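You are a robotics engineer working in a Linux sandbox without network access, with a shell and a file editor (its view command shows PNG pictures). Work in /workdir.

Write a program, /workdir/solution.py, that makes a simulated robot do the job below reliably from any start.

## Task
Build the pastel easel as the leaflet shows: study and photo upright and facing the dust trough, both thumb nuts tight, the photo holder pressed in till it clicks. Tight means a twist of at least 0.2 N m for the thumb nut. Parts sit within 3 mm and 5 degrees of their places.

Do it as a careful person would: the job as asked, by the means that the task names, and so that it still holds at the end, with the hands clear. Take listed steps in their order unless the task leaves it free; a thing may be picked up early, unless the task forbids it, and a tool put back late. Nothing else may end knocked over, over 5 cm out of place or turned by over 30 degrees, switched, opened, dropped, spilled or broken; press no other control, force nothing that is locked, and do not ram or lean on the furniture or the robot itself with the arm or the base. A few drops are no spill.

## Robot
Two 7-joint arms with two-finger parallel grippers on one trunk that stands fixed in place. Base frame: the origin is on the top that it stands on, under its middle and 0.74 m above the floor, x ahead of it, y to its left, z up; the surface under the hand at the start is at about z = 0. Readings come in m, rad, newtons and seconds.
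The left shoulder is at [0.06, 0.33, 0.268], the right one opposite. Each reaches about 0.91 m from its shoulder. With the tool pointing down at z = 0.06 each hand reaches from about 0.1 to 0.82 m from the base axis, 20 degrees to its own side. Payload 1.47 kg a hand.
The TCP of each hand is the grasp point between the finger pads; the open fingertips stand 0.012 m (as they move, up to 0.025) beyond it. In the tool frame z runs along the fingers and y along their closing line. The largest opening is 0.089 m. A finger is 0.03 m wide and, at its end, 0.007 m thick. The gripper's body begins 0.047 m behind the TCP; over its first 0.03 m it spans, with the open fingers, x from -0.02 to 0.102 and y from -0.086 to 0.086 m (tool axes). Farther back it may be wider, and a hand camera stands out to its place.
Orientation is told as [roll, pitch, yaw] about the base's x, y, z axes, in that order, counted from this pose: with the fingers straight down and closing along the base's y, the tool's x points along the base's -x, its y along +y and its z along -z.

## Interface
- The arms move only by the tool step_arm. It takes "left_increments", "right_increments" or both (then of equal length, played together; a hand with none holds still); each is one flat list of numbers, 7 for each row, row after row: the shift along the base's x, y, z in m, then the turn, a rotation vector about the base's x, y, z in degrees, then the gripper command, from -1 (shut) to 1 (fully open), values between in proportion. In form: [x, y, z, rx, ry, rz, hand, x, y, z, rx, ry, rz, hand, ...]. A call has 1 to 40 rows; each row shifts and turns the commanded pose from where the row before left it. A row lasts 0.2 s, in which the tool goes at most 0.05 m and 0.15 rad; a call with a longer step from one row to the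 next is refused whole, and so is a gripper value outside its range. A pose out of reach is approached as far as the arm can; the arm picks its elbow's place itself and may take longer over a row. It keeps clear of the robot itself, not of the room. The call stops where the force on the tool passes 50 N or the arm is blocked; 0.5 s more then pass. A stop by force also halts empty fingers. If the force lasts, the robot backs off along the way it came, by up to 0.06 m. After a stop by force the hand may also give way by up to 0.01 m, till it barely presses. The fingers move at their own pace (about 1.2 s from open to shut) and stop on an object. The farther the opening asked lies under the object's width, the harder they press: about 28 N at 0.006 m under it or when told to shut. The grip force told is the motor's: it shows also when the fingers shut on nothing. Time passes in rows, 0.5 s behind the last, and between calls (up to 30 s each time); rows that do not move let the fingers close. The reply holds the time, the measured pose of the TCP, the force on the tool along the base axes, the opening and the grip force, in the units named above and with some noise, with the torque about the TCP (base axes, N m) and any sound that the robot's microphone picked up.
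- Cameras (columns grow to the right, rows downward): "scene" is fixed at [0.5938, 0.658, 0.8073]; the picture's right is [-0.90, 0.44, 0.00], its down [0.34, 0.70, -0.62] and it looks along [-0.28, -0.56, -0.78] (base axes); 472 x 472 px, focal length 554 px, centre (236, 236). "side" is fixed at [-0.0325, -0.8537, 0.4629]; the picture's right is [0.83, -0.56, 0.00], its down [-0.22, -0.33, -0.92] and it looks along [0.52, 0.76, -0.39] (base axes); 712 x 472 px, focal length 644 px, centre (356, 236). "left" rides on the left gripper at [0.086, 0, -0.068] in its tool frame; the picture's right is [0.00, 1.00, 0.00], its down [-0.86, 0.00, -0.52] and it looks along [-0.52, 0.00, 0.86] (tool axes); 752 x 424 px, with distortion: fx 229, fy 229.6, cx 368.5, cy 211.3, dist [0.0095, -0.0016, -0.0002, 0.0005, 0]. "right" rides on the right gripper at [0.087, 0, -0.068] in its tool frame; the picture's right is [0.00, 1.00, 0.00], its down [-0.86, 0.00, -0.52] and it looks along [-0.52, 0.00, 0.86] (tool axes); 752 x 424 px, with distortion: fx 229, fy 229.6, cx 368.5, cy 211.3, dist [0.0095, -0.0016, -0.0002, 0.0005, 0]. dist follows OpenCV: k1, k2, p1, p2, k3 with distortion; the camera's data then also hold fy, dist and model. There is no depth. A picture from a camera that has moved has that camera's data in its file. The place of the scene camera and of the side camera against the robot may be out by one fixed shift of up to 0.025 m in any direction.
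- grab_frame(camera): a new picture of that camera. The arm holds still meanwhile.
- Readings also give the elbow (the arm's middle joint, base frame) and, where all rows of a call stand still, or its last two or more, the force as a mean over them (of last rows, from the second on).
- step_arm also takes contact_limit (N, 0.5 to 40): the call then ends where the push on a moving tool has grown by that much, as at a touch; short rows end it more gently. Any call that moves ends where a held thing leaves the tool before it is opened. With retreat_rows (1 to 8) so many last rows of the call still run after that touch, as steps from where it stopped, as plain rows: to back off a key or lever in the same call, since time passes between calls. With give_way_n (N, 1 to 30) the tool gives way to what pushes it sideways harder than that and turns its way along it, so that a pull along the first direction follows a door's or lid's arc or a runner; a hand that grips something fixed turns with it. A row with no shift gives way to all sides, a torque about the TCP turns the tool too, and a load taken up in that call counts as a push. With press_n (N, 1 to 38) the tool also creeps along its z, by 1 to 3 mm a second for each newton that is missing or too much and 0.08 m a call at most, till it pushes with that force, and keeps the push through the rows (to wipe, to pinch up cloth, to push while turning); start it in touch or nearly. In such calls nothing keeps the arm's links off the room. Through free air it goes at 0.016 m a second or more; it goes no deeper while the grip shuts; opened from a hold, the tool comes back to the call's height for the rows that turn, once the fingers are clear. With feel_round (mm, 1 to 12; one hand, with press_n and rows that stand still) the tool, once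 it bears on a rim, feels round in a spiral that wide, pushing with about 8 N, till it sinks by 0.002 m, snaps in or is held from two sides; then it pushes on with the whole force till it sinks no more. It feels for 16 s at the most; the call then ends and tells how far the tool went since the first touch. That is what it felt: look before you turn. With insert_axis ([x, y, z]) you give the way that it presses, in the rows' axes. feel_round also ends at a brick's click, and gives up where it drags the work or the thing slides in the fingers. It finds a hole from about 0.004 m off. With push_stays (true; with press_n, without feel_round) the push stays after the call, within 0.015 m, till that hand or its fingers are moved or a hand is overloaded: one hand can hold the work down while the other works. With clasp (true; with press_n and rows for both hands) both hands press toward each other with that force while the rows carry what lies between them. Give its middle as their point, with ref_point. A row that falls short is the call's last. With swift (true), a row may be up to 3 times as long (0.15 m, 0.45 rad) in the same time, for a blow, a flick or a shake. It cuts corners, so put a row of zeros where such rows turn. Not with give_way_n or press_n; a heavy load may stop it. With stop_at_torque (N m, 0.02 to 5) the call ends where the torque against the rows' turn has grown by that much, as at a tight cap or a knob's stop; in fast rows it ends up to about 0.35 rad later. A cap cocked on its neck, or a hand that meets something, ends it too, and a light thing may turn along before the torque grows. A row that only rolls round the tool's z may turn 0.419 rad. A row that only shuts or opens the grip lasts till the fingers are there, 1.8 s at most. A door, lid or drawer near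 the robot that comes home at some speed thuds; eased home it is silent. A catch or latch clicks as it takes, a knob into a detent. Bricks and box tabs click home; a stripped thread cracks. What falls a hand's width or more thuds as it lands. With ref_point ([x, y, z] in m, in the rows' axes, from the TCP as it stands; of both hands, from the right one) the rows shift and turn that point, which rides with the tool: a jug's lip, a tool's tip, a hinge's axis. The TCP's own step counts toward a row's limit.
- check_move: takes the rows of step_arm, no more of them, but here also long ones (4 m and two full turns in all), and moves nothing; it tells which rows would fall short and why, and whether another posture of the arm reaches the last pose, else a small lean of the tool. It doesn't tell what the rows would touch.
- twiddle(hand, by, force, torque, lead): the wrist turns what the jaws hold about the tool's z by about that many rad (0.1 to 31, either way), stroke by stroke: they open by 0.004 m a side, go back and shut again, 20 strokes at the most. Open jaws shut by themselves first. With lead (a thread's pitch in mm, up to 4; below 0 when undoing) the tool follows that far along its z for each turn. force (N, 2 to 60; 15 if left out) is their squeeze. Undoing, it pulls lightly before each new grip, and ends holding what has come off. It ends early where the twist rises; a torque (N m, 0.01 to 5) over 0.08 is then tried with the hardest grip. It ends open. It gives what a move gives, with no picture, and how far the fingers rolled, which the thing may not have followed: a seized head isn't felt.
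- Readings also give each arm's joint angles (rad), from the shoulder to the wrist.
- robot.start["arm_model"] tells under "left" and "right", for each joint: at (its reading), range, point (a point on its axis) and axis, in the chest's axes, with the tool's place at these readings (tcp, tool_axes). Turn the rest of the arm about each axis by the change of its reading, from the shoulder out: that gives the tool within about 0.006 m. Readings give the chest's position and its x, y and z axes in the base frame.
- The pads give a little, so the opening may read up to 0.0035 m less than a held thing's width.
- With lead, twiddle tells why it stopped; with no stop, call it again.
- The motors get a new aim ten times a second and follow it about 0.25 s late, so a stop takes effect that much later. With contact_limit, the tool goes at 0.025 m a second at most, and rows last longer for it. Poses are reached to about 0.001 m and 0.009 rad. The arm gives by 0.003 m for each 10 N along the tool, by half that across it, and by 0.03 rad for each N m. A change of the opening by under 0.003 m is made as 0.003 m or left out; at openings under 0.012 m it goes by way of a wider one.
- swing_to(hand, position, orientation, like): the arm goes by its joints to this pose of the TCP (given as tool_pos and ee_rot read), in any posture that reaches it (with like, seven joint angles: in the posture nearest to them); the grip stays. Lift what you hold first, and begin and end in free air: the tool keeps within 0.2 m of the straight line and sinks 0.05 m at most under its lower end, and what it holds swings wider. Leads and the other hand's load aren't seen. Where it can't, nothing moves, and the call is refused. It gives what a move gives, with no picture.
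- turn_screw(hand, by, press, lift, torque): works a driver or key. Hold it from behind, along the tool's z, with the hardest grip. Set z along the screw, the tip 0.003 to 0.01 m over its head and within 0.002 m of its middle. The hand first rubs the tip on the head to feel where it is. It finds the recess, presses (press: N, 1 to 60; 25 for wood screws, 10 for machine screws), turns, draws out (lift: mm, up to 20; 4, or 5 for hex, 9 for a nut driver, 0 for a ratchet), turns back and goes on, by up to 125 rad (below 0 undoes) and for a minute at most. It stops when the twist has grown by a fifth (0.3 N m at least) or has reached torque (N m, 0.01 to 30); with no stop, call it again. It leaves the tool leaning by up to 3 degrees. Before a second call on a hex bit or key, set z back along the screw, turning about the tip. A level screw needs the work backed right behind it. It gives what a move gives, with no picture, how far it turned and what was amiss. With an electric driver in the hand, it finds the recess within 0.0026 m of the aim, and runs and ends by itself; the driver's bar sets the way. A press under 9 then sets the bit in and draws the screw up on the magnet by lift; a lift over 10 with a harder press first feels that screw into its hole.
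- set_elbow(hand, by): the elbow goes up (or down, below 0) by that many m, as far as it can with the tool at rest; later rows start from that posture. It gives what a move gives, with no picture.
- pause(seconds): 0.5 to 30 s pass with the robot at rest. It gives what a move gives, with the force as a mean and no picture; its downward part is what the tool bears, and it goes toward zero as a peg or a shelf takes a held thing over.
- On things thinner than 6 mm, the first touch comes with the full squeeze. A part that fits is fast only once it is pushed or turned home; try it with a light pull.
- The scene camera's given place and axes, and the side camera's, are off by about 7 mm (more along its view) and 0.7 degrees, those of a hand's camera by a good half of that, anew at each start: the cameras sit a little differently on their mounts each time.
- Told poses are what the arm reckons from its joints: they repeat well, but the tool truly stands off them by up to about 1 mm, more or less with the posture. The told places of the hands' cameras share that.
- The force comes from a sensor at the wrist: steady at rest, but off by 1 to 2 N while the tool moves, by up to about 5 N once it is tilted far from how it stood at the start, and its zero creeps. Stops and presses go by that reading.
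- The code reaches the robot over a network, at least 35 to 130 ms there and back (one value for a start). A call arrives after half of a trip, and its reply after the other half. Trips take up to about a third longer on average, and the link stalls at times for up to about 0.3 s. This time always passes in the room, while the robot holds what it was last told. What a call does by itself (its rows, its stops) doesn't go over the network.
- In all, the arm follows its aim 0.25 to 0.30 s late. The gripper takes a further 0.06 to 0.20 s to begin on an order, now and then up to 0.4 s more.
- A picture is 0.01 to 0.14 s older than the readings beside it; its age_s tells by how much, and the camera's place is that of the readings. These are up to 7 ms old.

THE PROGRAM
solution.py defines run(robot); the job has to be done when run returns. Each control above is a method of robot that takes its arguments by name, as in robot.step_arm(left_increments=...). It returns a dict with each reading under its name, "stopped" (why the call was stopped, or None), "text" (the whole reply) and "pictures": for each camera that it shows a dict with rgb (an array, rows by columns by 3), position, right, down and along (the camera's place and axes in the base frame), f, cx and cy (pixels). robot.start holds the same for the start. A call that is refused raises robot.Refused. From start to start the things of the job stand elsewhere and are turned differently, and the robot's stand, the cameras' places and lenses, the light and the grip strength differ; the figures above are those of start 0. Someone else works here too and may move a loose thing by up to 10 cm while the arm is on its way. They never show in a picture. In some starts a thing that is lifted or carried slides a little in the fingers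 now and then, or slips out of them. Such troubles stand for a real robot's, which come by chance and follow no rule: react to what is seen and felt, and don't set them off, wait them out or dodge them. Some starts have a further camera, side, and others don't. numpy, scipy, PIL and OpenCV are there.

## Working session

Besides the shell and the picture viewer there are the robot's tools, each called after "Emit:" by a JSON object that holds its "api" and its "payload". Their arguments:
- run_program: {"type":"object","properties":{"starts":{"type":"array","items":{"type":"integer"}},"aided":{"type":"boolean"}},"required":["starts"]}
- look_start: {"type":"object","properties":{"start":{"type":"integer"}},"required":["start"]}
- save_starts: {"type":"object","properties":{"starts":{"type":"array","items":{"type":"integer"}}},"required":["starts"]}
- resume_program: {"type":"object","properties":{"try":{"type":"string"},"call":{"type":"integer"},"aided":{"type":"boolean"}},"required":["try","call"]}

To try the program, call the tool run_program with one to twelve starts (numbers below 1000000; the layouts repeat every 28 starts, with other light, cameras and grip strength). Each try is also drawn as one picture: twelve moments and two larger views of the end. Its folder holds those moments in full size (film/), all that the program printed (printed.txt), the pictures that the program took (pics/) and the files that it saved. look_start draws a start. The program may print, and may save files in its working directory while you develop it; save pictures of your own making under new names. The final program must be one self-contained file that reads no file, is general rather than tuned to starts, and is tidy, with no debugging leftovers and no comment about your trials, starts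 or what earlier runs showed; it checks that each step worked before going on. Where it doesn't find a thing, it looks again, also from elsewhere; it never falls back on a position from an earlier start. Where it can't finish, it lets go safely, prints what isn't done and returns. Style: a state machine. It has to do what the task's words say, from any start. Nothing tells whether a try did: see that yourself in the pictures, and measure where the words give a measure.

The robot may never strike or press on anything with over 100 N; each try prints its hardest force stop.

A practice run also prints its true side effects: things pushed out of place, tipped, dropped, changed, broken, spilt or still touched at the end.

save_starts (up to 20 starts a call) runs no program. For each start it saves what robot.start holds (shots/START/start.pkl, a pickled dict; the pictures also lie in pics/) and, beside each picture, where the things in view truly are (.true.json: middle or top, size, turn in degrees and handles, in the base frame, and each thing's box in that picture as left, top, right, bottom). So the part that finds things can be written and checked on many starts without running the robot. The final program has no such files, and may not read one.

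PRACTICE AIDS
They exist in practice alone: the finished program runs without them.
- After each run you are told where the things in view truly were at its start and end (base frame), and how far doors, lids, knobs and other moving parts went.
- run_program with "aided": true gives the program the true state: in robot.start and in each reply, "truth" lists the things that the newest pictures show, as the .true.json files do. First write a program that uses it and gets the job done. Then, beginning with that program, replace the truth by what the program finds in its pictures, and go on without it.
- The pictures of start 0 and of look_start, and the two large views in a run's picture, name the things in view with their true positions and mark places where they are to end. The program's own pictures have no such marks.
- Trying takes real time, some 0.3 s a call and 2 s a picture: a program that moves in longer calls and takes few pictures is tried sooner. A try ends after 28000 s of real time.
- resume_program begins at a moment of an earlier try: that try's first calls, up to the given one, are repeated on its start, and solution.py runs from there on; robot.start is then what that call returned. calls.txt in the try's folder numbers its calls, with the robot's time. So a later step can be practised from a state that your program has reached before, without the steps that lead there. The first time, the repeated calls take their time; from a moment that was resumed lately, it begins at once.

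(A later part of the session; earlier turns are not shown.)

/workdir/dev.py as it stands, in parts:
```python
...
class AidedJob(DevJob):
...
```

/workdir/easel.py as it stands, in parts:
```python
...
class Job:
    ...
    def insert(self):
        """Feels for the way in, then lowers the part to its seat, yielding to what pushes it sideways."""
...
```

```bash
cd /workdir && cat src/e_arm.py src/f_scene.py
```

```text
# ---------------------------------------------------------------- the arms

ELBOW = 3


class Setback(Exception):
    """A step did not go as it should."""


def hand_pose(position, yaw, lean=(0, 0, 0)):
    """A tool pose: fingers down, turned by yaw, then leant by a rotation vector."""
    return shift(*position) @ turn(lean, 1) @ turn(Z, yaw) @ DOWN


class Chain:
    """An arm's joints, to foresee its posture along a way."""

    def __init__(self, model, chest):
        self.zero, self.limits = np.array(model['at']), np.array(model['range'])
        self.points = apply(chest, model['point'])
        self.axes = unit(np.array(model['axis']) @ chest[:3, :3].T)
        self.tool = chest @ pose(Rotation.from_matrix(np.array(model['tool_axes']).T).as_matrix(), model['tcp'])
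        self.shoulder = self.points[0]

    def forward(self, joints):
        """The tool's pose, and a point and the axis of each joint."""
        rot, pos = np.eye(3), np.zeros(3)
        points, axes = np.empty((7, 3)), np.empty((7, 3))
        for k, (point, axis, angle) in enumerate(zip(self.points, self.axes, joints - self.zero)):
            points[k], axes[k] = rot @ point + pos, rot @ axis
            rot = rot @ cv2.Rodrigues(axis * angle)[0]
            pos = points[k] - rot @ point
        return pose(rot, pos) @ self.tool, points, axes

    def follow(self, joints, way):
        """The joint angles at each pose of a way, moving them as little as may be; None if out of reach."""
        out = []
        for goal in way:
            for _ in range(12):
                tool, points, axes = self.forward(joints)
                miss = np.concatenate([goal[:3, 3] - tool[:3, 3], cv2.Rodrigues(goal[:3, :3] @ tool[:3, :3].T)[0][:, 0]])
                if norm(miss[:3]) < 2 * MM and norm(miss[3:]) < 0.01:
                    break
                jacobian = np.vstack([np.cross(axes, tool[:3, 3] - points).T, axes.T])
                for _ in range(2):
                    change = jacobian.T @ np.linalg.solve(jacobian @ jacobian.T + 1e-4 * np.eye(6), miss)
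                    if joints[ELBOW] < self.limits[ELBOW, 1] or change[ELBOW] < 0:
                        break
                    jacobian[:, ELBOW] = 0
                joints = joints + change * min(1.0, 0.4 / np.abs(change).max())
                joints[ELBOW] = min(joints[ELBOW], self.limits[ELBOW, 1])
            else:
                return None
            if self.leeway(joints) < 0:
                return None
            out.append(joints)
        return out

    def leeway(self, joints):
        """The least angle left to a joint's end; the elbow may fold up fully."""
        left = np.minimum(joints - self.limits[:, 0], self.limits[:, 1] - joints)
        left[ELBOW] = joints[ELBOW] - self.limits[ELBOW, 0] - 0.2
        return float(left.min())

    def forearm(self, joints):
        """Middles of the balls that hold the wrist and the forearm."""
        _, points, axes = self.forward(joints)
        return points[4] + np.arange(7)[:, None] * 0.05 * axes[4] * np.sign((points[3] - points[4]) @ axes[4])

    def cramp(self, joints):
        """A cost for a posture near the joints' ends, or with the wrist close to the shoulder."""
        wrist = self.forearm(joints)[0] - self.shoulder
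        return 3 * max(0, 1 - self.leeway(joints) / 0.5) + max(0, 0.14 - norm(wrist[:2])) / 0.015

    def polar(self, tool):
        """A pose as bearing and distance from the shoulder, height, yaw and lean."""
        x, y, _ = tool[:3, 3] - self.shoulder
        lean = unit(np.cross(-Z, tool[:3, 2])) * math.acos(np.clip(-tool[2, 2], -1, 1))
        yaw = heading(turn(lean, -1) @ tool @ DOWN)
        return np.array([math.atan2(y, x), math.hypot(x, y), tool[2, 3], yaw, lean[0], lean[1]])

    def arcs(self, start, goal):
        """Ways round the shoulder from start to goal: the wrist turns the short way or the long way,
        and evenly or while the hand bows out from the trunk."""
        a, b = self.polar(start), self.polar(goal)
        short = wrap(b[3] - b[0] - a[3] + a[0])
        for bow, wrist in itertools.product((0, 0.12), (short, short - math.copysign(2 * math.pi, short))):
            b[3] = a[3] + b[0] - a[0] + wrist
            d = np.abs(b - a)
            count = 1 + int(max(math.hypot(d[0] * max(a[1], b[1]), d[1]) / 0.03, (d[3] + norm(d[4:])) / 0.14))
            arc = [hand_pose((self.shoulder[0] + r * math.cos(bearing), self.shoulder[1] + r * math.sin(bearing), z),
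                             yaw, (lx, ly, 0)) for bearing, r, z, yaw, lx, ly in np.linspace(a, b, count + 1)]
            out = np.arange(0, bow, 0.03)
            yield [shift(x) @ start for x in out] + [shift(bow) @ p for p in arc] + [shift(x) @ goal for x in out[::-1]]


class Arm:
    """One arm with its hand and camera."""

    def __init__(self, rig, side):
        self.rig, self.side = rig, side
        self.sign = 1 if side == 'left' else -1
        start = rig.reading
        chest = pose(np.array(start['chest axes']).T, start['chest position'])
        self.chain = Chain(rig.robot.start['arm_model'][side], chest)
        self.mount = Freedom((5, 5, 5, 0.6, 0.6, 0.6))
        self.grip = 1.0
        self.load = None
        self.aim = self.pose

    def read(self, name):
        return np.array(self.rig.reading[f'{self.side}_{name}'], float)

    @property
    def pose(self):
        return pose(Rotation.from_euler('xyz', self.read('ee_rot')).as_matrix(), self.read('tool_pos')) @ DOWN

    @property
    def gap(self):
        return float(self.read('finger_gap'))

    @property
    def joints(self):
        return self.read('joint angles')

    @property
    def force(self):
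        return self.read('ft_force')

    def rows(self, way, pace, still):
        """The rows of step_arm that lead along a way of poses, at pace m a row at most."""
        rows, here = [], self.aim
        for goal in way:
            distance, angle = apart(goal, here)
            count = max(1, math.ceil(max(distance / pace, angle / 0.145) - 1e-6))
            step = np.concatenate([goal[:3, 3] - here[:3, 3], rotvec(goal @ inv(here)) / DEG]) / count
            rows += [[*map(float, step), self.grip]] * count
            here = goal
        return rows + [[0.0] * 6 + [self.grip]] * still

    def move(self, *way, pace=0.045, still=1, **options):
        """Goes along a way; returns why it was stopped, or None. The rows count from the commanded pose,
        which the readings scatter about, so it is kept as the aim."""
        rows, start, aim, stopped = self.rows(way, pace, still), self.aim, (self.aim, *way)[-1], None
        for k in range(0, len(rows), 40):
            flat = [x for row in rows[k:k + 40] for x in row]
            stopped = self.rig.call('step_arm', **{f'{self.side}_increments': flat}, **options)['stopped']
            if stopped:
                line = unit(aim[:3, 3] - start[:3, 3])
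                aim = pose(aim[:3, :3], start[:3, 3] + line * ((self.pose[:3, 3] - start[:3, 3]) @ line))
                break
        distance, angle = apart(aim, self.pose)
        self.aim = between(aim, self.pose, 0 if stopped else 0.15) if distance < 2 * MM and angle < 0.02 else self.pose
        if self.load and self.grip == -1 and self.gap < self.load.width - max(1.2 * MM, 0.2 * self.load.width):
            raise Setback(f'the {self.load.name} has left the fingers')
        return stopped

    def go(self, *way, **options):
        """A move that has to get through."""
        stopped = self.move(*way, **options)
        distance, angle = apart(self.pose, way[-1])
        if stopped or distance > 4 * MM or angle > 0.04:
            raise Setback(stopped or 'the arm fell short')

    def raise_elbow(self):
        """Long turns of the wrist let the elbow sink sideways; this sets it up again."""
        if abs(self.joints[4]) > 0.3:
            self.rig.call('set_elbow', hand=self.side, by=0.3)
            self.aim = self.pose

    def can_follow(self, way):
        """Asks the robot whether it can go along a way."""
        picks = np.unique(np.linspace(0, len(way) - 1, min(len(way), 40)).round().astype(int))
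        rows, here = [], self.aim
        for goal in (way[k] for k in picks):
            rows += [*map(float, goal[:3, 3] - here[:3, 3]), *map(float, rotvec(goal @ inv(here)) / DEG), self.grip]
            here = goal
        return 'fall short' not in self.rig.robot.check_move(**{f'{self.side}_increments': rows})['text']

    def set_gap(self, gap):
        self.grip = float(np.clip(2 * gap / FULL_GAP - 1, -1, 1))
        self.move()

    def look(self):
        picture = self.rig.robot.grab_frame(camera=self.side)['pictures'][self.side]
        return View(picture, self.mount, self.pose, self.gap)


class Rig:
    """The robot, with its latest reading."""

    def __init__(self, robot):
        self.robot, self.reading = robot, robot.start
        self.left, self.right = Arm(self, 'left'), Arm(self, 'right')
        self.arms = self.left, self.right

    def call(self, name, **arguments):
        self.reading = getattr(self.robot, name)(**arguments)
        return self.reading

    def other(self, arm):
        return self.right if arm is self.left else self.left


# ---------------------------------------------------------------- what stands where

SHAPES = {'base': BASE, 'stand': STAND, 'rest': REST, 'post 1': POST, 'post 2': POST, 'ledge': LEDGE, 'study': STUDY,
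          'rail': RAIL, 'nut 1': NUT, 'nut 2': NUT, 'holder': HOLDER, 'photo': PHOTO, 'trough': TROUGH,
          'fork 1': FORK, 'fork 2': FORK, 'stick': STICK}
IN_STAND = {'post 1': at(-75, 5, 6), 'post 2': at(-15, 5, 6, 180), 'study': at(0, 74, 6), 'photo': at(58, 26, 14),
            'nut 1': at(30, -65, 26), 'nut 2': at(80, -65, 26), 'fork 1': at(-75, -60, 10), 'fork 2': at(-25, -60, 10)}
TRUNK = Shape([block((-120, 52), 104, (0, 110)), block((-120, 25), 70, (110, 800))], seen=False)
COLUMN = Shape([block(128, 76, (0, 20)), block(76, 128, (0, 20)), block(104, 104, (0, 330))], seen=False)
FOREARM_RADIUS = 0.055
CELL, CORNER, CELLS = 0.01, np.array([-0.3, -1.0]), (130, 200)


def cells(points):
    """The cells of the table's grid that points lie over."""
    index = np.clip(((points[..., :2] - CORNER) / CELL).astype(int), 0, np.array(CELLS) - 1)
    return index[..., 0], index[..., 1]


def distance_between(a, where_a, b, where_b, most):
    """The distance between two shapes, or most where it is more than that."""
    b_in_a = inv(where_a) @ where_b
    if norm(apply(b_in_a, b.middle) - a.middle) > a.radius + b.radius + most:
        return most
    for shape, points in ((a, apply(b_in_a, b.wire)), (b, apply(inv(b_in_a), a.coarse))):
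        points = points[((points > shape.lo - most) & (points < shape.hi + most)).all(1)]
        if len(points):
            most = min(most, shape.distance(points).min())
    return most


class Scene:
    """Where the kit's things are believed to be, and how high other things stand on the table."""

    def __init__(self, rig):
        self.where = {}
        self.clutter = np.zeros(CELLS)
        self.robot = [(TRUNK, np.eye(4))] + [(COLUMN, shift(*arm.chain.shoulder[:2])) for arm in rig.arms]

    def bodies(self, but=()):
        return [Body(SHAPES[name], where) for name, where in self.where.items() if name not in but]

    def solids(self, but=()):
        return [(body.shape, body.prior) for body in self.bodies(but)] + self.robot

    def crowding(self, shape, poses, but=()):
        """A cost for how close a shape comes to other things at these poses; infinite where it touches."""
        gaps = [min(distance_between(shape, p, *solid, 0.02) for p in poses) for solid in self.solids(but)]
        points = np.concatenate([apply(p, shape.coarse) for p in poses])
        if min(*gaps, points[:, 2].min()) < 0.5 * MM:
            return math.inf
        cost = sum((1 - gap / 0.02) ** 2 for gap in gaps)
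        for reach in (1, 3):
            cost += 2.0 * bool((points[:, 2] < maximum_filter(self.clutter, reach)[cells(points)]).any())
        return cost

    def forearm_crowding(self, balls):
        gaps = [shape.distance(apply(inv(where), balls)).min() - FOREARM_RADIUS
                for shape, where in self.solids()[:-len(self.robot)]]
        if min(gaps, default=1) < 0:
            return math.inf
        over = (balls[:, 2] - maximum_filter(self.clutter, 9)[cells(balls)]).min() - FOREARM_RADIUS
        return sum(max(0, 1 - gap / 0.03) ** 2 for gap in gaps) + 3.0 * (over < 0.01)

    def skyline(self):
        """The height of the highest thing in and round each cell: without the robot, which keeps its
        hands clear of itself, and with it."""
        heights, layers = self.clutter.copy(), []
        for solids in (self.solids()[:-len(self.robot)], self.robot):
            for shape, where in solids:
                points = apply(where, shape.bulk)
                np.maximum.at(heights, cells(points), points[:, 2])
            layers.append(maximum_filter(heights, 5))
        return layers

    def free_patches(self, radius, near):
        """Places in easy reach that have bare table round them, those near a point first."""
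        room = distance_transform_edt(self.skyline()[1] < 2 * MM) * CELL
        places = CORNER + (np.stack(np.indices(CELLS), -1) + 0.5) * CELL
        merit = np.minimum(room - radius, 0.05) - 0.06 * np.linalg.norm(places - near[:2], axis=-1)
        merit[(room < radius) | (np.abs(places - (0.36, 0.0)) > (0.16, 0.62)).any(-1)] = -1
        while merit.max() > -1:
            patch = places[np.unravel_index(merit.argmax(), CELLS)]
            merit[np.linalg.norm(places - patch, axis=-1) < 0.15] = -1
            yield patch


@dataclasses.dataclass
class Load:
    """A part in the hand, with its pose in the tool's frame and the opening that holds it."""
    name: str
    where: np.ndarray
    width: float = 0.0


def clear_heights(poses, skyline, load=None):
    """For each pose of the tool: the height at which the open hand and its load pass over everything."""
    riders = [hand_shape(89).coarse] + ([apply(load.where, SHAPES[load.name].coarse)] if load else [])
    lacking = []
    for points, heights in zip(riders, skyline):
        swept = np.array([apply(p, points) for p in poses])
        lacking.append((np.maximum(heights[cells(swept)], BASE_TOP * MM) + 0.02 - swept[..., 2]).max(1))
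    return np.array([p[2, 3] for p in poses]) + np.max(lacking, 0)


def routes(arm, start, joints, goal, skyline, load=None):
    """Ways from start to goal that pass over everything, each with the joint angles at its end."""
    for arc in arm.chain.arcs(start, goal):
        needed = maximum_filter(clear_heights(arc, skyline, load), 3)
        needed = np.minimum(np.maximum.accumulate(needed), np.maximum.accumulate(needed[::-1])[::-1])
        way = [shift(z=max(0, z - p[2, 3])) @ p for p, z in zip(arc, needed)] + [goal]
        postures = arm.chain.follow(joints, way) if needed.max() < 0.55 else None
        if postures:
            yield way, postures[-1]
```

```bash
cd /workdir && cat src/g_steps.py dev.py
```

```text
# ---------------------------------------------------------------- the leaflet's steps

State = enum.Enum('State', 'SURVEY PLAN APPROACH SEARCH GRASP AIM INSERT SET_DOWN TIGHTEN PRESS SETTLE RELEASE CHECK '
                           'RECOVER FINISH END')


@dataclasses.dataclass
class Grip:
    """A way to hold a part: the tool's pose in the part's frame, and the openings to hold and to come and go with."""
    tool: np.ndarray
    width: float
    opening: float
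    cost: float = 0.0
    back: float = 0.0
    slant: np.ndarray = dataclasses.field(default_factory=lambda: np.eye(4))


def pinch(tip, width, yaws, room=7, cost=0.0, leans=(0,)):
    """Grips from above with the fingertips at tip, or higher by what a lean takes; in mm and degrees."""
    return [Grip(at(*tip, yaw) @ at(0, 0, FINGER_HALF * abs(math.sin(lean * DEG))) @ turn(Y, lean * DEG) @ DOWN
                 @ shift(z=-fingertip(width * MM)), width * MM, (width + 2 * room) * MM, cost + abs(lean) / 15)
            for yaw in yaws for lean in leans]


def table_grips(shape, where):
    """Grips across a part as it lies, just to set it down elsewhere; the more they lean, the more the
    fingertips' lower corner comes under its middle."""
    grips, size = [], (shape.hi - shape.lo) / MM
    middle, floor = apply(where, shape.middle) / MM, apply(where, shape.coarse)[:, 2].min() / MM
    for (axis, width), side, lean, off in itertools.product(zip(where[:3, :3].T, size), (-90, 90), (0, -20, 20, -40, 40), (0, -8, 8)):
        if abs(axis[2]) < 0.5 and width < 70:
            yaw = math.atan2(axis[1], axis[0]) + side * DEG
            x = off + FINGER_HALF * np.sign(lean) * (1 - abs(lean) / 45 - math.cos(lean * DEG))
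            tip = middle[0] + x * math.cos(yaw), middle[1] + x * math.sin(yaw), floor + 2.5
            grips += pinch(tip, width, [yaw / DEG], 5, abs(off) / 16, [lean])
    return [dataclasses.replace(grip, tool=inv(where) @ grip.tool) for grip in grips]


def holder_grips():
    """Leaning grips across the holder's width, to take it lying and to set it in upright."""
    grips = []
    for side, (lean, y, z, cost) in itertools.product((0, 180), ((45, 5, 22, 0), (60, 1.8, 26, 0.5))):
        tip = at(0, 0, 0, side) @ at(0, y, z, 90) @ turn(Y, lean * DEG)
        for yaw in (0, 180):
            tool = tip @ at(0, 0, 0, yaw) @ DOWN @ shift(z=-fingertip(32 * MM))
            grips.append(Grip(tool, 32 * MM, 46 * MM, cost, back=0.04))
    return grips


def trough_grips():
    """Grips on the trough's front wall; it is set down slanting, so that the hand leans away from the frame."""
    grips = []
    for side, x, lean in itertools.product((0, 180), (0, -25, 25), (11, 15)):
        for grip in pinch((x, -15.4, 11), 1.2, (0, 180), room=5, cost=abs(x) / 50 + (lean - 11) / 8):
            slant = at(0, -14, 0) @ turn(X, lean * DEG) @ at(0, 16, 0)
            grips.append(dataclasses.replace(grip, tool=at(0, 0, 0, side) @ grip.tool, back=0.22,
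                                             slant=at(0, 0, 0, side) @ slant @ at(0, 0, 0, side)))
    return grips


def bridge(where, kind, point):
    """The upright frame midway between a point (mm) of two like parts, facing as the base does."""
    a, b = (apply(where[f'{kind} {k}'], np.array(point) * MM) for k in (1, 2))
    along = (b - a) * np.sign((b - a) @ where['base'][:3, 0])
    return shift(*(a + b) / 2) @ turn(Z, math.atan2(along[1], along[0]))


def either_way(seat):
    return [seat, seat @ at(0, 0, 0, 180)]


def post_seats(where):
    return [where['base'] @ at(s * POST_X, FRAME_Y, POST_FOOT, 90 + 90 * s) for s in (-1, 1)]


def ledge_seats(where):
    return either_way(bridge(where, 'post', (9.5, 0, 169)) @ at(0, 0, BASE_TOP - POST_TOP))


def study_seats(where):
    return [bridge(where, 'post', (9.5, 0, 169)) @ at(0, 0, BASE_TOP + 28 - POST_TOP)]


def rail_seats(where):
    return either_way(bridge(where, 'post', (0, 0, 196)) @ at(0, 0, POST_TOP - STUD_TOP))


def nut_seats(where):
    return [level(where[post] @ at(0, 0, 196)) @ at(0, 0, RAIL_TOP + NUT_TRAVEL - STUD_TOP, yaw)
            for post in ('post 1', 'post 2') for yaw in range(0, 360, 45)]


def holder_seats(where):
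    return either_way(level(where['rail']) @ at(0, 0, 3))


def photo_seats(where):
    slot = level(where['holder'] @ at(0, 0, 18))
    return [max(either_way(slot), key=lambda seat: seat[:3, 0] @ where['base'][:3, 0])]


def trough_seats(where):
    return either_way(where['base'] @ at(0, TROUGH_Y, 25))


def fork_seats(where):
    return [seat for s in (-1, 1) for seat in either_way(where['base'] @ at(s * FORK_X, FORK_Y, 14))]


def stick_seats(where):
    return either_way(bridge(where, 'fork', (0, 0, 67)))


@dataclasses.dataclass
class Step:
    """One part to put in: its seats, its grips, and how deep it goes in (mm)."""
    part: str
    seats: object
    grips: list
    depth: float
    then: State = State.RELEASE
    proud: float = 0
    movable: bool = False


POSTS, FORKS = ('post 1', 'post 2'), ('fork 1', 'fork 2')
STEPS = [
    *(Step(post, post_seats, pinch((0, 0, 131), 28, (0, 180)) + pinch((0, 0, 131), 26, (90, 270), 5, 1), 20)
      for post in POSTS),
    Step('ledge', ledge_seats, pinch((24.5, 0, 7), 22, (0,), 6) + pinch((-24.5, 0, 7), 22, (180,), 6), 149),
    Step('study', study_seats, pinch((-28, 0, 92), 5, (0,)) + pinch((28, 0, 92), 5, (180,)), 121),
    Step('rail', rail_seats, pinch((-22, 0, 2.5), 28, (0,), 6) + pinch((22, 0, 2.5), 28, (180,), 6), 27),
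    *(Step(nut, nut_seats, pinch((0, 0, 3.5), 26, range(0, 360, 45), 5, leans=(0, -15, 15)), 6, State.TIGHTEN)
      for nut in ('nut 1', 'nut 2')),
    Step('holder', holder_seats, holder_grips(), 11, State.PRESS, 4, True),
    Step('photo', photo_seats, pinch((0, 0, 36), 2, (0, 180)), 15),
    Step('trough', trough_seats, trough_grips(), 5, State.SETTLE),
    *(Step(fork, fork_seats, pinch((0, 0, 42), 16, (90, 270), 6, leans=(0, -15, 15))
           + pinch((0, 0, 42), 26, (0, 180), 6, leans=(0, -15, 15)), 16)
      for fork in FORKS),
    Step('stick', stick_seats, pinch((0, 0, -8), 12, (0, 180)), 11),
]
"""dev helpers: truth -> poses, logging"""
import sys,os,time,pickle,traceback
sys.path.insert(0,'/workdir')
from easel import *
import easel
from dv import draw,fmt,fo,sheet
TN={'easel base':'base','grooved post':'post','hand rest fork':'fork','mounted sunset study':'study','ledge rail':'ledge','top rail':'rail','small photo card':'photo','dust trough':'trough','red hand rest stick':'stick','thumb nut':'nut','photo holder':'holder','grey batten rest':'rest','grey parts stand':'stand'}
def truth_where(truth,stand=True):
    out={}
    for t in truth:
        n=TN.get(t['name'])
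        if n is None: continue
        if n in('post','fork','nut'): n+=' 2' if n+' 1' in out else ' 1'
        sh=SHAPES[n];c=np.array(t['centre'])
        T=shift(*c)@turn(Z,t['yaw']*DEG)
        if n=='holder' and t['tilt']>60: T=T@turn(X,90*DEG)
        if n in('stand','rest'): T[2,3]=0;out[n]=T
        else: out[n]=T@shift(*-sh.middle)
    if 'stand' in out and stand:
        for n,T in IN_STAND.items(): out[n]=out['stand']@T
    return out
def truth_all(start):
    import json,glob
    seen={}
    for f in glob.glob(f'/workdir/shots/{start%28}/pics/*.true.json'):
        for t in json.load(open(f))['things']: seen[(t['name'],tuple(t['centre']))]=t
    return list(seen.values())
def fill(where):
    if 'stand' not in where:
        where['stand']=level(where['study'])@inv(IN_STAND['study']); where['stand'][2,3]=0
        for n,T in IN_STAND.items(): where[n]=where['stand']@T
    return where
def truth_clutter(truth):
    c=np.zeros(CELLS)
    for t in truth:
        if t['name'] in TN: continue
        sx,sy,sz=t['size'];g=np.stack(np.meshgrid(np.arange(-sx/2,sx/2+.004,.004),np.arange(-sy/2,sy/2+.004,.004),[0]),-1).reshape(-1,3)
        P=apply(shift(*t['centre'])@turn(Z,t['yaw']*DEG),g);h=np.full(len(P),t['foot_top_z'][1])
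        if 'leaflet' in t['name']:
            s=np.sign(turn(Z,t['yaw']*DEG)[:2,1]@np.array(t['centre'][:2])); h=h*np.clip((s*g[:,1]+sy/2)/0.09,0,1)
        np.maximum.at(c,cells(P),h)
    return c

np.set_printoptions(precision=3,suppress=True,linewidth=160)
class DevJob(Job):
    n=0;truth=None;calls=0;aided=False
    def __init__(self,robot):
        Job.__init__(self,robot)
        self.truth=robot.start.get('truth')
        for name in ('step_arm','grab_frame','check_move','twiddle','pause','swing_to','set_elbow'):
            if hasattr(robot,name): setattr(robot,name,self.spy(name,getattr(robot,name)))
    def spy(self,name,f):
        def g(**k):
            self.calls+=1
            r=f(**k)
            if name=='grab_frame': self.truth=r.get('truth')
            heard=[t for t in r['text'].split('\n') if 'heard' in t]
            if heard: self.note('   HEARD',heard)
            if r.get('stopped') and 'as much as was asked' not in r['stopped']: self.note('   STOPPED',r['stopped'])
            return r
        return g
    def note(self,*a):
        with open('log.txt','a') as f: print(f"[{self.rig.reading['time_s']:.0f}]",*a,file=f)
    def err(self,name,b,view):
        c=[t for t in self.truth or [] if TN.get(t['name'])==name.split()[0]]
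        if not c: return ''
        w=b.world(view);m=apply(w,b.shape.middle);t=min(c,key=lambda t:norm(m-t['centre']))
        R=level(view.tool@DOWN@turn(Z,math.pi))[:3,:3] if view.tool is not None else np.eye(3)
        return f"err {np.round((m-t['centre'])@R/MM,1)} yaw {wrap(2*(heading(w)-t['yaw']*DEG))/2/DEG:.1f} tilt {math.acos(min(1,w[2,2]))/DEG:.1f}/{t['tilt']}"
    def show(self,tag,bodies,views):
        self.n+=1
        import re
        names=re.findall(r'[a-z]+(?: \d)?',tag) if tag!='cal' else ['base']
        self.note(f'  fit {self.n}',*[f'\n      {"*" if b.held else " "}{nm:7s} sup {b.support:.2f} n {b.count:3.0f} off {np.round(fo(b.freedoms[0].offset),1)} {self.err(nm,b,views[-1])}' for nm,b in zip(names,bodies)])
        os.makedirs('fits',exist_ok=True)
        pickle.dump((names,[(b.prior,b.pose,b.held) for b in bodies],dict(self.where),[(v.rgb.astype(np.uint8),v.told,v.focal,v.centre,v.dist,v.mount.offset,v.tool,v.gap) for v in views],self.truth),open(f'fits/{self.n:03d}.pkl','wb'))
    def enter(self,state):
        self.note('==',state.name,self.steps[0].part if self.steps else '','call',self.calls)
        os.makedirs('states',exist_ok=True)
        c=self.choice
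        d=dict(state=state.name,steps=[s.part for s in self.steps],choice=c and (c.arm.side,c.grip,c.seat),built=self.built,where=self.where,active=self.active and self.active.side,clutter=self.scene.clutter,
               arms={a.side:(a.chain,a.mount,a.grip,a.load,a.aim) for a in self.rig.arms},calls=self.calls,n=self.n,time=self.rig.reading['time_s'])
        pickle.dump(d,open(f'states/{self.calls:04d}_{state.name}.pkl','wb'))
    def restore(self,f):
        d=pickle.load(open(f,'rb'))
        self.where.update(d['where']);self.built=d['built'];self.active=d['active'] and getattr(self.rig,d['active']);self.scene.clutter=d['clutter']
        self.steps=[s for s in STEPS if s.part in d['steps']];self.calls=d['calls'];self.n=d['n']
        if d['choice']: self.choice=Plan(getattr(self.rig,d['choice'][0]),*d['choice'][1:])
        for a in self.rig.arms: a.chain,a.mount,a.grip,a.load,a.aim=d['arms'][a.side]
        return State[d['state']]
class AidedJob(DevJob):
    def survey(self):
        truth=truth_all(int(os.getcwd().split('start')[-1]))
        self.where.update(fill(truth_where(truth)));self.scene.clutter=truth_clutter(truth)
        self.active=self.rig.left
        self.calibrate(self.rig.right);self.calibrate(self.rig.left)
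        return State.PLAN
    searches=0
    def search(self):
        self.searches+=1
        if self.searches>4: return State.END
        n=self.step.part;w=truth_where(self.truth,False)
        c=[v for k,v in w.items() if k.split()[0]==n.split()[0]]
        self.where[n]=min(c,key=lambda v:apart(v,self.where[n])[0])
        self.note('searched',fmt(self.where[n]))
        return State.PLAN
```

```bash
cd /workdir && cat src/h_job.py
```

```text
# ---------------------------------------------------------------- the job

HOVER = 0.012
AWKWARD = 5.5
FEELS = [(0.0, 0.0)] + [(r * math.sin(a), r * math.cos(a)) for r, n in ((1.3, 6), (2.6, 10))
                        for a in np.arange(n) * 2 * math.pi / n]


def raised(where, height):
    return shift(z=height) @ where


def straight(a, b, step=0.025):
    count = 1 + int(apart(a, b)[0] / step)
    return [between(a, b, k / count) for k in range(count + 1)]


def way_in(step, grip, seat):
    """The tool's poses from free air down into a seat."""
    place = seat @ grip.slant @ grip.tool
    hover = raised(place, step.depth * MM + HOVER)
    return straight(hover @ shift(z=-grip.back), hover)[:-1] + straight(hover, place)


@dataclasses.dataclass
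class Plan:
    arm: Arm
    grip: Grip
    seat: int
    cost: float = math.inf

    @property
    def key(self):
        return self.arm.side, id(self.grip), self.seat


class Job:
    def __init__(self, robot):
        self.rig = Rig(robot)
        self.scene = Scene(self.rig)
        self.where = self.scene.where
        self.active = None
        self.built = []
        self.steps = list(STEPS)
        self.choice = None
        self.banned = set()

    def note(self, *a):
        pass

    def show(self, *a, **k):
        pass

    def run(self, state=State.SURVEY):
        while state is not State.END:
            self.enter(state)
            try:
                state = getattr(self, state.name.lower())()
            except (Setback, self.rig.robot.Refused) as setback:
                self.note('SETBACK', state.name, setback)
                state = State.RECOVER

    def enter(self, state):
        pass

    @property
    def step(self):
        return self.steps[0]

    @property
    def arm(self):
        return self.choice.arm

    @property
    def seat(self):
        return self.step.seats(self.where)[self.choice.seat]

    # ---- getting about

    def engage(self, arm):
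        """Makes room for an arm by parking the other."""
        if self.active not in (None, arm):
            self.park(self.active)
        self.active = arm

    def travel(self, arm, *goals):
        """Takes a hand over everything to the handiest of some poses."""
        self.engage(arm)
        skyline = self.scene.skyline()
        searches = [routes(arm, arm.aim, arm.joints, goal, skyline, arm.load) for goal in goals]
        for batch in itertools.zip_longest(*searches):
            for way, _ in sorted(filter(None, batch), key=lambda r: len(r[0]) + 5 * arm.chain.cramp(r[1])):
                if arm.can_follow(way):
                    return arm.go(*way, still=2)
        raise Setback('no way to the pose')

    def park(self, arm):
        self.active = None
        self.travel(arm, *(hand_pose((0.25, 0.62 * arm.sign, 0.36), arm.sign * yaw * DEG) for yaw in (200, 290)))
        arm.raise_elbow()
        self.active = None

    def aloft(self, tool):
        """A pose of the open hand, raised as far as it takes to stand over everything."""
        return raised(tool, max(0, clear_heights([tool], self.scene.skyline())[0] - tool[2, 3]))

    # ---- planning

    def plan(self):
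        """Chooses how to take the next part; one that lies badly is first set down where there is room."""
        if self.active:
            self.active.raise_elbow()
        choice = self.best_plan(self.step, self.where[self.step.part])
        if choice.cost > AWKWARD and self.step.movable:
            aside = self.step_aside()
            detour = self.best_plan(aside, self.where[aside.part])
            if detour.cost + 3 < choice.cost:
                self.steps.insert(0, aside)
                choice = detour
        if choice.cost == math.inf:
            raise Setback(f'there is no way to hold the {self.step.part}')
        self.note('plan', self.step.part, round(choice.cost, 2), choice.arm.side, [g is choice.grip for g in self.step.grips].index(True), choice.seat)
        self.choice = choice
        return State.APPROACH

    def best_plan(self, step, where, good=0.0):
        """The hand, the grip and the seat with the most room round them, for a part that lies at where."""
        scene, name = self.scene, step.part
        twins = [w for other, w in self.where.items() if other != name and SHAPES[other] is SHAPES[name]]
        seats = [(k, seat) for k, seat in enumerate(step.seats(self.where))
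                 if all(apart(seat, twin)[0] > 0.02 for twin in twins)]
        options, known = [], {}
        for grip in step.grips:
            hand, pick = hand_shape(round(grip.opening / MM)), where @ grip.tool
            cost = grip.cost + scene.crowding(hand, straight(raised(pick, 0.2), pick), [name]) if pick[2, 2] < -0.4 else math.inf
            for k, seat in seats if cost < math.inf else ():
                way = way_in(step, grip, seat)
                key = (np.round(way[-1], 3) + 0.0).tobytes()
                if key not in known:
                    known[key] = scene.crowding(hand, way, [name])
                options += [(cost + known[key] + 20 * max(0, 0.02 - arm.sign * pick[1, 3]), Plan(arm, grip, k), way)
                            for arm in self.rig.arms]
        best, skyline, fetches = Plan(None, None, 0), scene.skyline(), {}
        for cost, option, way in sorted(options, key=lambda option: option[0]):
            if cost < best.cost - 0.3 and best.cost > good and option.key not in self.banned:
                arm, pick = option.arm, where @ option.grip.tool
                if option.key[:2] not in fetches:
                    fetches[option.key[:2]] = next(routes(arm, arm.aim, arm.joints, pick, skyline), None)
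                option.cost = cost + self.strain(arm, fetches[option.key[:2]], way, skyline, Load(name, inv(option.grip.tool)))
                best = min(best, option, key=lambda plan: plan.cost)
        return best

    def strain(self, arm, fetch, way, skyline, load):
        """A cost for the postures of an arm that fetches a part and takes it along a way in."""
        carry = fetch and next(routes(arm, fetch[0][-1], fetch[1], way[0], skyline, load), None)
        enter = carry and arm.chain.follow(carry[1], way)
        if not enter:
            return math.inf
        return (len(fetch[0]) + len(carry[0])) / 200 + sum(
            arm.chain.cramp(joints) + self.scene.forearm_crowding(arm.chain.forearm(joints))
            for joints in (fetch[1], carry[1], enter[-1]))

    def step_aside(self):
        """A step that sets the next part down on a free patch of the table, lying so that it is easy to take."""
        where, shape = self.where[self.step.part], SHAPES[self.step.part]
        middle = apply(where, shape.middle)
        lying = shift(-middle[0], -middle[1], -apply(where, shape.coarse)[:, 2].min()) @ where
        spots = []
        for x, y in itertools.islice(self.scene.free_patches(shape.radius, middle), 3):
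            turned = (shift(x, y) @ turn(Z, yaw * DEG) @ lying for yaw in (0, 180, 90, 270, 45, 225, 135, 315))
            spots += itertools.islice((spot for spot in turned if self.best_plan(self.step, spot, 3).cost < 3), 2)
        return Step(self.step.part, lambda _: spots, table_grips(shape, where), 0, State.SET_DOWN)

    # ---- looking

    def calibrate(self, arm):
        """Finds how the hand's camera sits, from three looks at the base."""
        base, views = self.where['base'], []
        for angle in (60, 180, 300):
            self.travel(arm, hand_pose((*base[:2, 3], 0.235), arm.chain.polar(base)[0] + arm.sign * angle * DEG))
            views.append(arm.look())
        body = loose(BASE, base, (8, 8, 0.3, 0.05, 0.05, 2))
        fit([body], views, self.scene.bodies(['base']), (14, 14, 12, 10, 8, 6, 5, 4, 3, 2, 2, 2), calibrate=True)
        self.show('cal', [body], views)
        self.where['base'] = body.pose

    def refine(self, bodies, views, others=(), reaches=(5, 4, 3, 3, 2, 2)):
        """Fits named bodies to pictures, and believes the result."""
        fit(list(bodies.values()), views, self.scene.bodies(bodies) + list(others), reaches)
        self.show(' '.join(bodies), list(bodies.values()), views)
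        self.where.update((name, body.pose) for name, body in bodies.items())
        return bodies

    def easel(self, play):
        """The base and the parts on it as bodies that move as one, each with so much of its play."""
        whole = Freedom((2, 2, 1, 0.15, 0.15, 1), self.where['base'])
        bodies = {'base': Body(BASE, self.where['base'], whole)}
        for name in self.built:
            where = self.where[name]
            spread = (0.4, 0.4, 0.2, 0.6, 0.6, 2) if name in POSTS else (1, 1, 0.5, 0.5, 0.5, 0.7)
            bodies[name] = Body(SHAPES[name], where, Freedom(np.array(spread) * play, where), whole)
        return bodies

    def inspect(self, arm):
        """Looks at the easel from above, across its frame."""
        frame = self.where['base'] @ at(0, FRAME_Y, 320)
        arm.grip = 1.0
        self.travel(arm, *(self.aloft(frame @ at(0, 0, 0, yaw) @ DOWN) for yaw in (90, 270)))
        return self.refine(self.easel(1.0), [arm.look()])

    def held(self, view):
        """Finds how the part lies in the hand: about as it was taken, unless it has clearly slid."""
        load = self.arm.load
        shape, fingers = SHAPES[load.name], shift(z=fingertip(load.width) / 2)
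        firm = Body(shape, load.where, Freedom((0.8, 0.3, 0.4, 0.2, 0.25, 0.2), fingers), held=True)
        slid = Body(shape, load.where, Freedom((5, 0.3, 5, 0.2, 5, 0.2), fingers), held=True)
        fit([firm], [view], reaches=(3, 3, 2, 2))
        fit([slid], [view], reaches=(12, 10, 8, 6, 5, 4, 3, 2, 2))
        self.show(f'{load.name} {load.name}', [firm, slid], [view])
        return slid if slid.support > firm.support + 0.12 else firm

    # ---- the states

    def approach(self):
        """Looks at the part from two sides, the second time from right over the grip."""
        arm, name = self.arm, self.step.part
        shape, pick = SHAPES[name], self.where[name] @ self.choice.grip.tool
        x, y, _ = apply(self.where[name], shape.middle)
        yaw = arm.chain.polar(pick)[3]
        arm.grip = 1.0
        self.travel(arm, *(self.aloft(hand_pose((x, y, pick[2, 3] + 0.09), yaw + s * 90 * DEG)) for s in (-1, 1)))
        views = [arm.look()]
        self.travel(arm, self.aloft(raised(pick, 0.05)))
        views.append(arm.look())
        body = loose(shape, self.where[name], (3, 3, 0.5, 1.5, 1.5, 3))
        self.refine({name: body}, views, reaches=(7, 5, 4, 3, 2, 2))
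        return State.GRASP if body.support > 0.3 else State.SEARCH

    def feasible(self, pick):
        """Asks the robot whether it can take the part and bring it to its seat."""
        arm, grip = self.arm, self.choice.grip
        way, down = way_in(self.step, grip, self.seat), arm.chain.follow(arm.joints, [pick])
        carries = routes(arm, pick, down[0], way[0], self.scene.skyline(), Load(self.step.part, inv(grip.tool))) if down else ()
        return any(arm.can_follow([pick] + carry + way) for carry, _ in carries)

    def grasp(self):
        arm, grip, name = self.arm, self.choice.grip, self.step.part
        pick = self.where[name] @ grip.tool
        if not self.feasible(pick):
            self.note('BANNED')
            self.banned.add(self.choice.key)
            return State.PLAN
        arm.set_gap(grip.opening)
        arm.go(raised(pick, arm.aim[2, 3] - pick[2, 3]), still=0)
        arm.go(pick, pace=0.005, contact_limit=6)
        arm.set_gap(0)
        self.note('shut', arm.gap, arm.force, arm.read('grip_force'))
        if not grip.width - 3.5 * MM < arm.gap < grip.width + 2 * MM or arm.gap < 0.4 * grip.width:
            raise Setback(f'the {name} is not between the fingers')
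        seen, ideal = inv(arm.pose) @ self.where.pop(name), inv(grip.tool)
        middle = apply(inv(seen), Z * fingertip(grip.width) / 2)
        slip = apply(seen, middle) - apply(ideal, middle)
        arm.load = Load(name, shift(slip[0], 0, slip[2]) @ ideal, arm.gap)
        self.note('lift', arm.move(raised(arm.aim, 0.03), pace=0.005, contact_limit=12), arm.gap, arm.force)
        return State.AIM if self.step.depth else State.SET_DOWN

    def set_down(self):
        """Puts the part on the table."""
        arm = self.arm
        line = self.seat @ inv(arm.load.where)
        self.travel(arm, raised(line, HOVER))
        self.lower(line, -5 * MM, 2 * MM, 3)
        self.let_go()
        self.built.pop()
        arm.go(raised(arm.aim, 0.06), pace=0.02, still=0)
        self.steps.pop(0)
        return State.PLAN

    def aim(self):
        """Brings the part over its seat, and measures the one against the other."""
        arm, step, grip = self.arm, self.step, self.choice.grip
        self.travel(arm, way_in(step, grip, self.seat)[0])
        taken = arm.load.where
        for height in (0.03, 0.008):
            arm.go(raised(self.seat @ grip.slant, step.depth * MM + height) @ inv(arm.load.where), pace=0.02, still=2)
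            view = arm.look()
            arm.load.where = taken
            part = self.held(view)
            arm.load.where = part.pose
            self.refine(self.easel(0.25), [view], [part])
        return State.INSERT

    def lower(self, line, height, pace, limit):
        """Lowers the tool to a height over a pose, or till it touches; returns the height reached."""
        stopped = self.arm.move(raised(line, height), pace=pace, contact_limit=limit, still=0)
        self.miss('touch' if stopped else 'free')
        return self.arm.pose[2, 3] - line[2, 3]

    def insert(self):
        """Feels for the way in, then lowers the part to its seat, yielding to what pushes it sideways."""
        arm, depth, seat = self.arm, self.step.depth * MM, self.seat
        entered = depth - min(4.5 * MM, 0.6 * depth)
        for dx, dy in FEELS:
            line = seat @ at(dx, dy, 0) @ self.choice.grip.slant @ inv(arm.load.where)
            arm.go(raised(line, depth + 3 * MM), pace=0.01, still=2)
            free = arm.force
            self.miss(f'aim {dx:.1f} {dy:.1f}')
            height = self.lower(line, entered - 2.5 * MM, MM, 2)
            if height < entered:
                break
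            arm.go(raised(line, depth + 3 * MM), pace=0.005, still=0)
        else:
            raise Setback(f'the {self.step.part} does not go in')
        jams = 0
        while jams < 6:
            goal = max(height - 0.04, 5 * MM) if height > 7 * MM else -4 * MM
            height = self.lower(line, goal, *((4 * MM, 5) if goal > 0 else (MM, 3)))
            if goal < 0 and height < 2.5 * MM + self.step.proud * MM:
                return self.step.then
            if height > goal + 1.5 * MM:
                jams += 1
                push = unit((arm.force - free) * [1, 1, 0]) * 0.8 * MM
                height += 3 * MM
            else:
                arm.move(still=2)
                push = np.clip((arm.force - free) * [1, 1, 0] / 6.7, -1, 1) * MM
            self.note('    push', push / MM)
            line = shift(*push) @ line
            arm.go(raised(line, height), still=0)
        raise Setback(f'the {self.step.part} jams')

    def miss(self, text):
        arm = self.arm
        rel = inv(self.seat @ self.choice.grip.slant) @ arm.pose @ arm.load.where
        self.note('  ', text, np.round(rel[:3, 3] / MM, 1), np.round(rotvec(rel) / DEG, 1), arm.force, arm.read('ft_torque'), arm.gap)

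    def let_go(self):
        self.arm.set_gap(self.choice.grip.opening)
        self.arm.load = None
        self.where[self.step.part] = self.seat
        self.built.append(self.step.part)

    def withdraw(self):
        way = way_in(self.step, self.choice.grip, self.seat)
        self.arm.go(raised(self.arm.aim, 0.01), way[0], pace=0.02, still=0)

    def release(self):
        self.let_go()
        self.withdraw()
        return State.CHECK

    def tighten(self):
        """Runs the nut down its stud till the twist reaches the torque."""
        arm, name = self.arm, self.step.part
        centre = apply(arm.pose @ arm.load.where, NUT.middle)
        self.let_go()
        arm.go(hand_pose(centre + Z * (fingertip(self.choice.grip.width) - 3.5 * MM), arm.chain.polar(arm.aim)[3]), pace=0.005)
        for _ in range(5):
            reply = self.rig.call('twiddle', hand=arm.side, by=31, force=15, torque=0.3, lead=1.0)
            arm.aim = arm.pose
            self.note('twiddle', [t for t in reply['text'].split('\n') if not t.startswith(('left_', 'right_', 'chest'))], arm.pose[:3, 3] - centre)
            if reply['stopped']:
                break
        arm.grip = 2 * arm.gap / FULL_GAP - 1
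        self.where[name] = raised(self.where[name], -NUT_TRAVEL * MM)
        arm.go(raised(arm.aim, 0.04), pace=0.02, still=0)
        return State.CHECK

    def press(self):
        """Presses the holder home with the shut fingers."""
        arm = self.arm
        self.let_go()
        self.withdraw()
        self.inspect(arm)
        tops = [level(self.where['holder'] @ at(0, 0, 33)) @ at(0, 0, 0, yaw) @ DOWN @ shift(z=-fingertip(0)) for yaw in (0, 180)]
        self.travel(arm, *(raised(top, 0.03) for top in tops))
        top = min(tops, key=lambda top: apart(top, arm.aim)[1])
        arm.set_gap(0)
        arm.go(raised(top, 0.008), pace=0.01, still=0)
        for limit in (3, 38):
            stopped = arm.move(raised(top, -0.02), pace=MM, contact_limit=limit, still=0)
            self.note('press', stopped, arm.pose[2, 3] - top[2, 3], arm.force, [t for t in self.rig.reading['text'].split('\n') if not t.startswith(('left_', 'right_', 'chest'))])
        arm.go(raised(top, 0.03), pace=0.01, still=0)
        return State.CHECK

    def settle(self):
        """Draws the slanting trough against the front of its recess, so that it falls in flat."""
        arm = self.arm
        arm.go(raised(arm.aim, 1.5 * MM))
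        self.miss('settle')
        stopped = arm.move(shift(*self.where['base'][:3, 1] * -5 * MM) @ arm.aim, pace=MM, contact_limit=2, still=0)
        self.miss(f'settled {bool(stopped)}')
        return State.RELEASE

    def check(self):
        body = self.inspect(self.arm)[self.step.part]
        rel = inv(self.seat) @ body.pose
        self.note('CHECK', self.step.part, round(body.support, 2), np.round(rel[:3, 3] / MM, 1), np.round(rotvec(rel) / DEG, 1))
        self.steps.pop(0)
        return State.PLAN if self.steps else State.FINISH

    def recover(self):
        return State.END

    def finish(self):
        if self.active:
            self.park(self.active)
        return State.END
```

```bash
cd /workdir && cat build.py lg && python build.py && cat > solution.py <<'EOF'
import sys
sys.path.insert(0,'/workdir')
from dev import *
def run(robot):
    AidedJob(robot).run()
EOF
python -c "import solution"
```

```text
import glob
open('/workdir/easel.py','w').write(''.join(open(f).read() for f in sorted(glob.glob('/workdir/src/?_*.py'))))
#!/bin/bash
# lg RUN START [from-pattern] 
sed -n "/${3:-.}/,\$p" runs/$1_start$2/log.txt | sed 's/the force on the tool changed by as much as was asked; the commanded pose now lies on the row.s line, as far along as the tool got/TOUCH/' | grep -v '^left_\|^right_\|^chest\|^time_s\|down None\|up None' | cut -c1-220
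```

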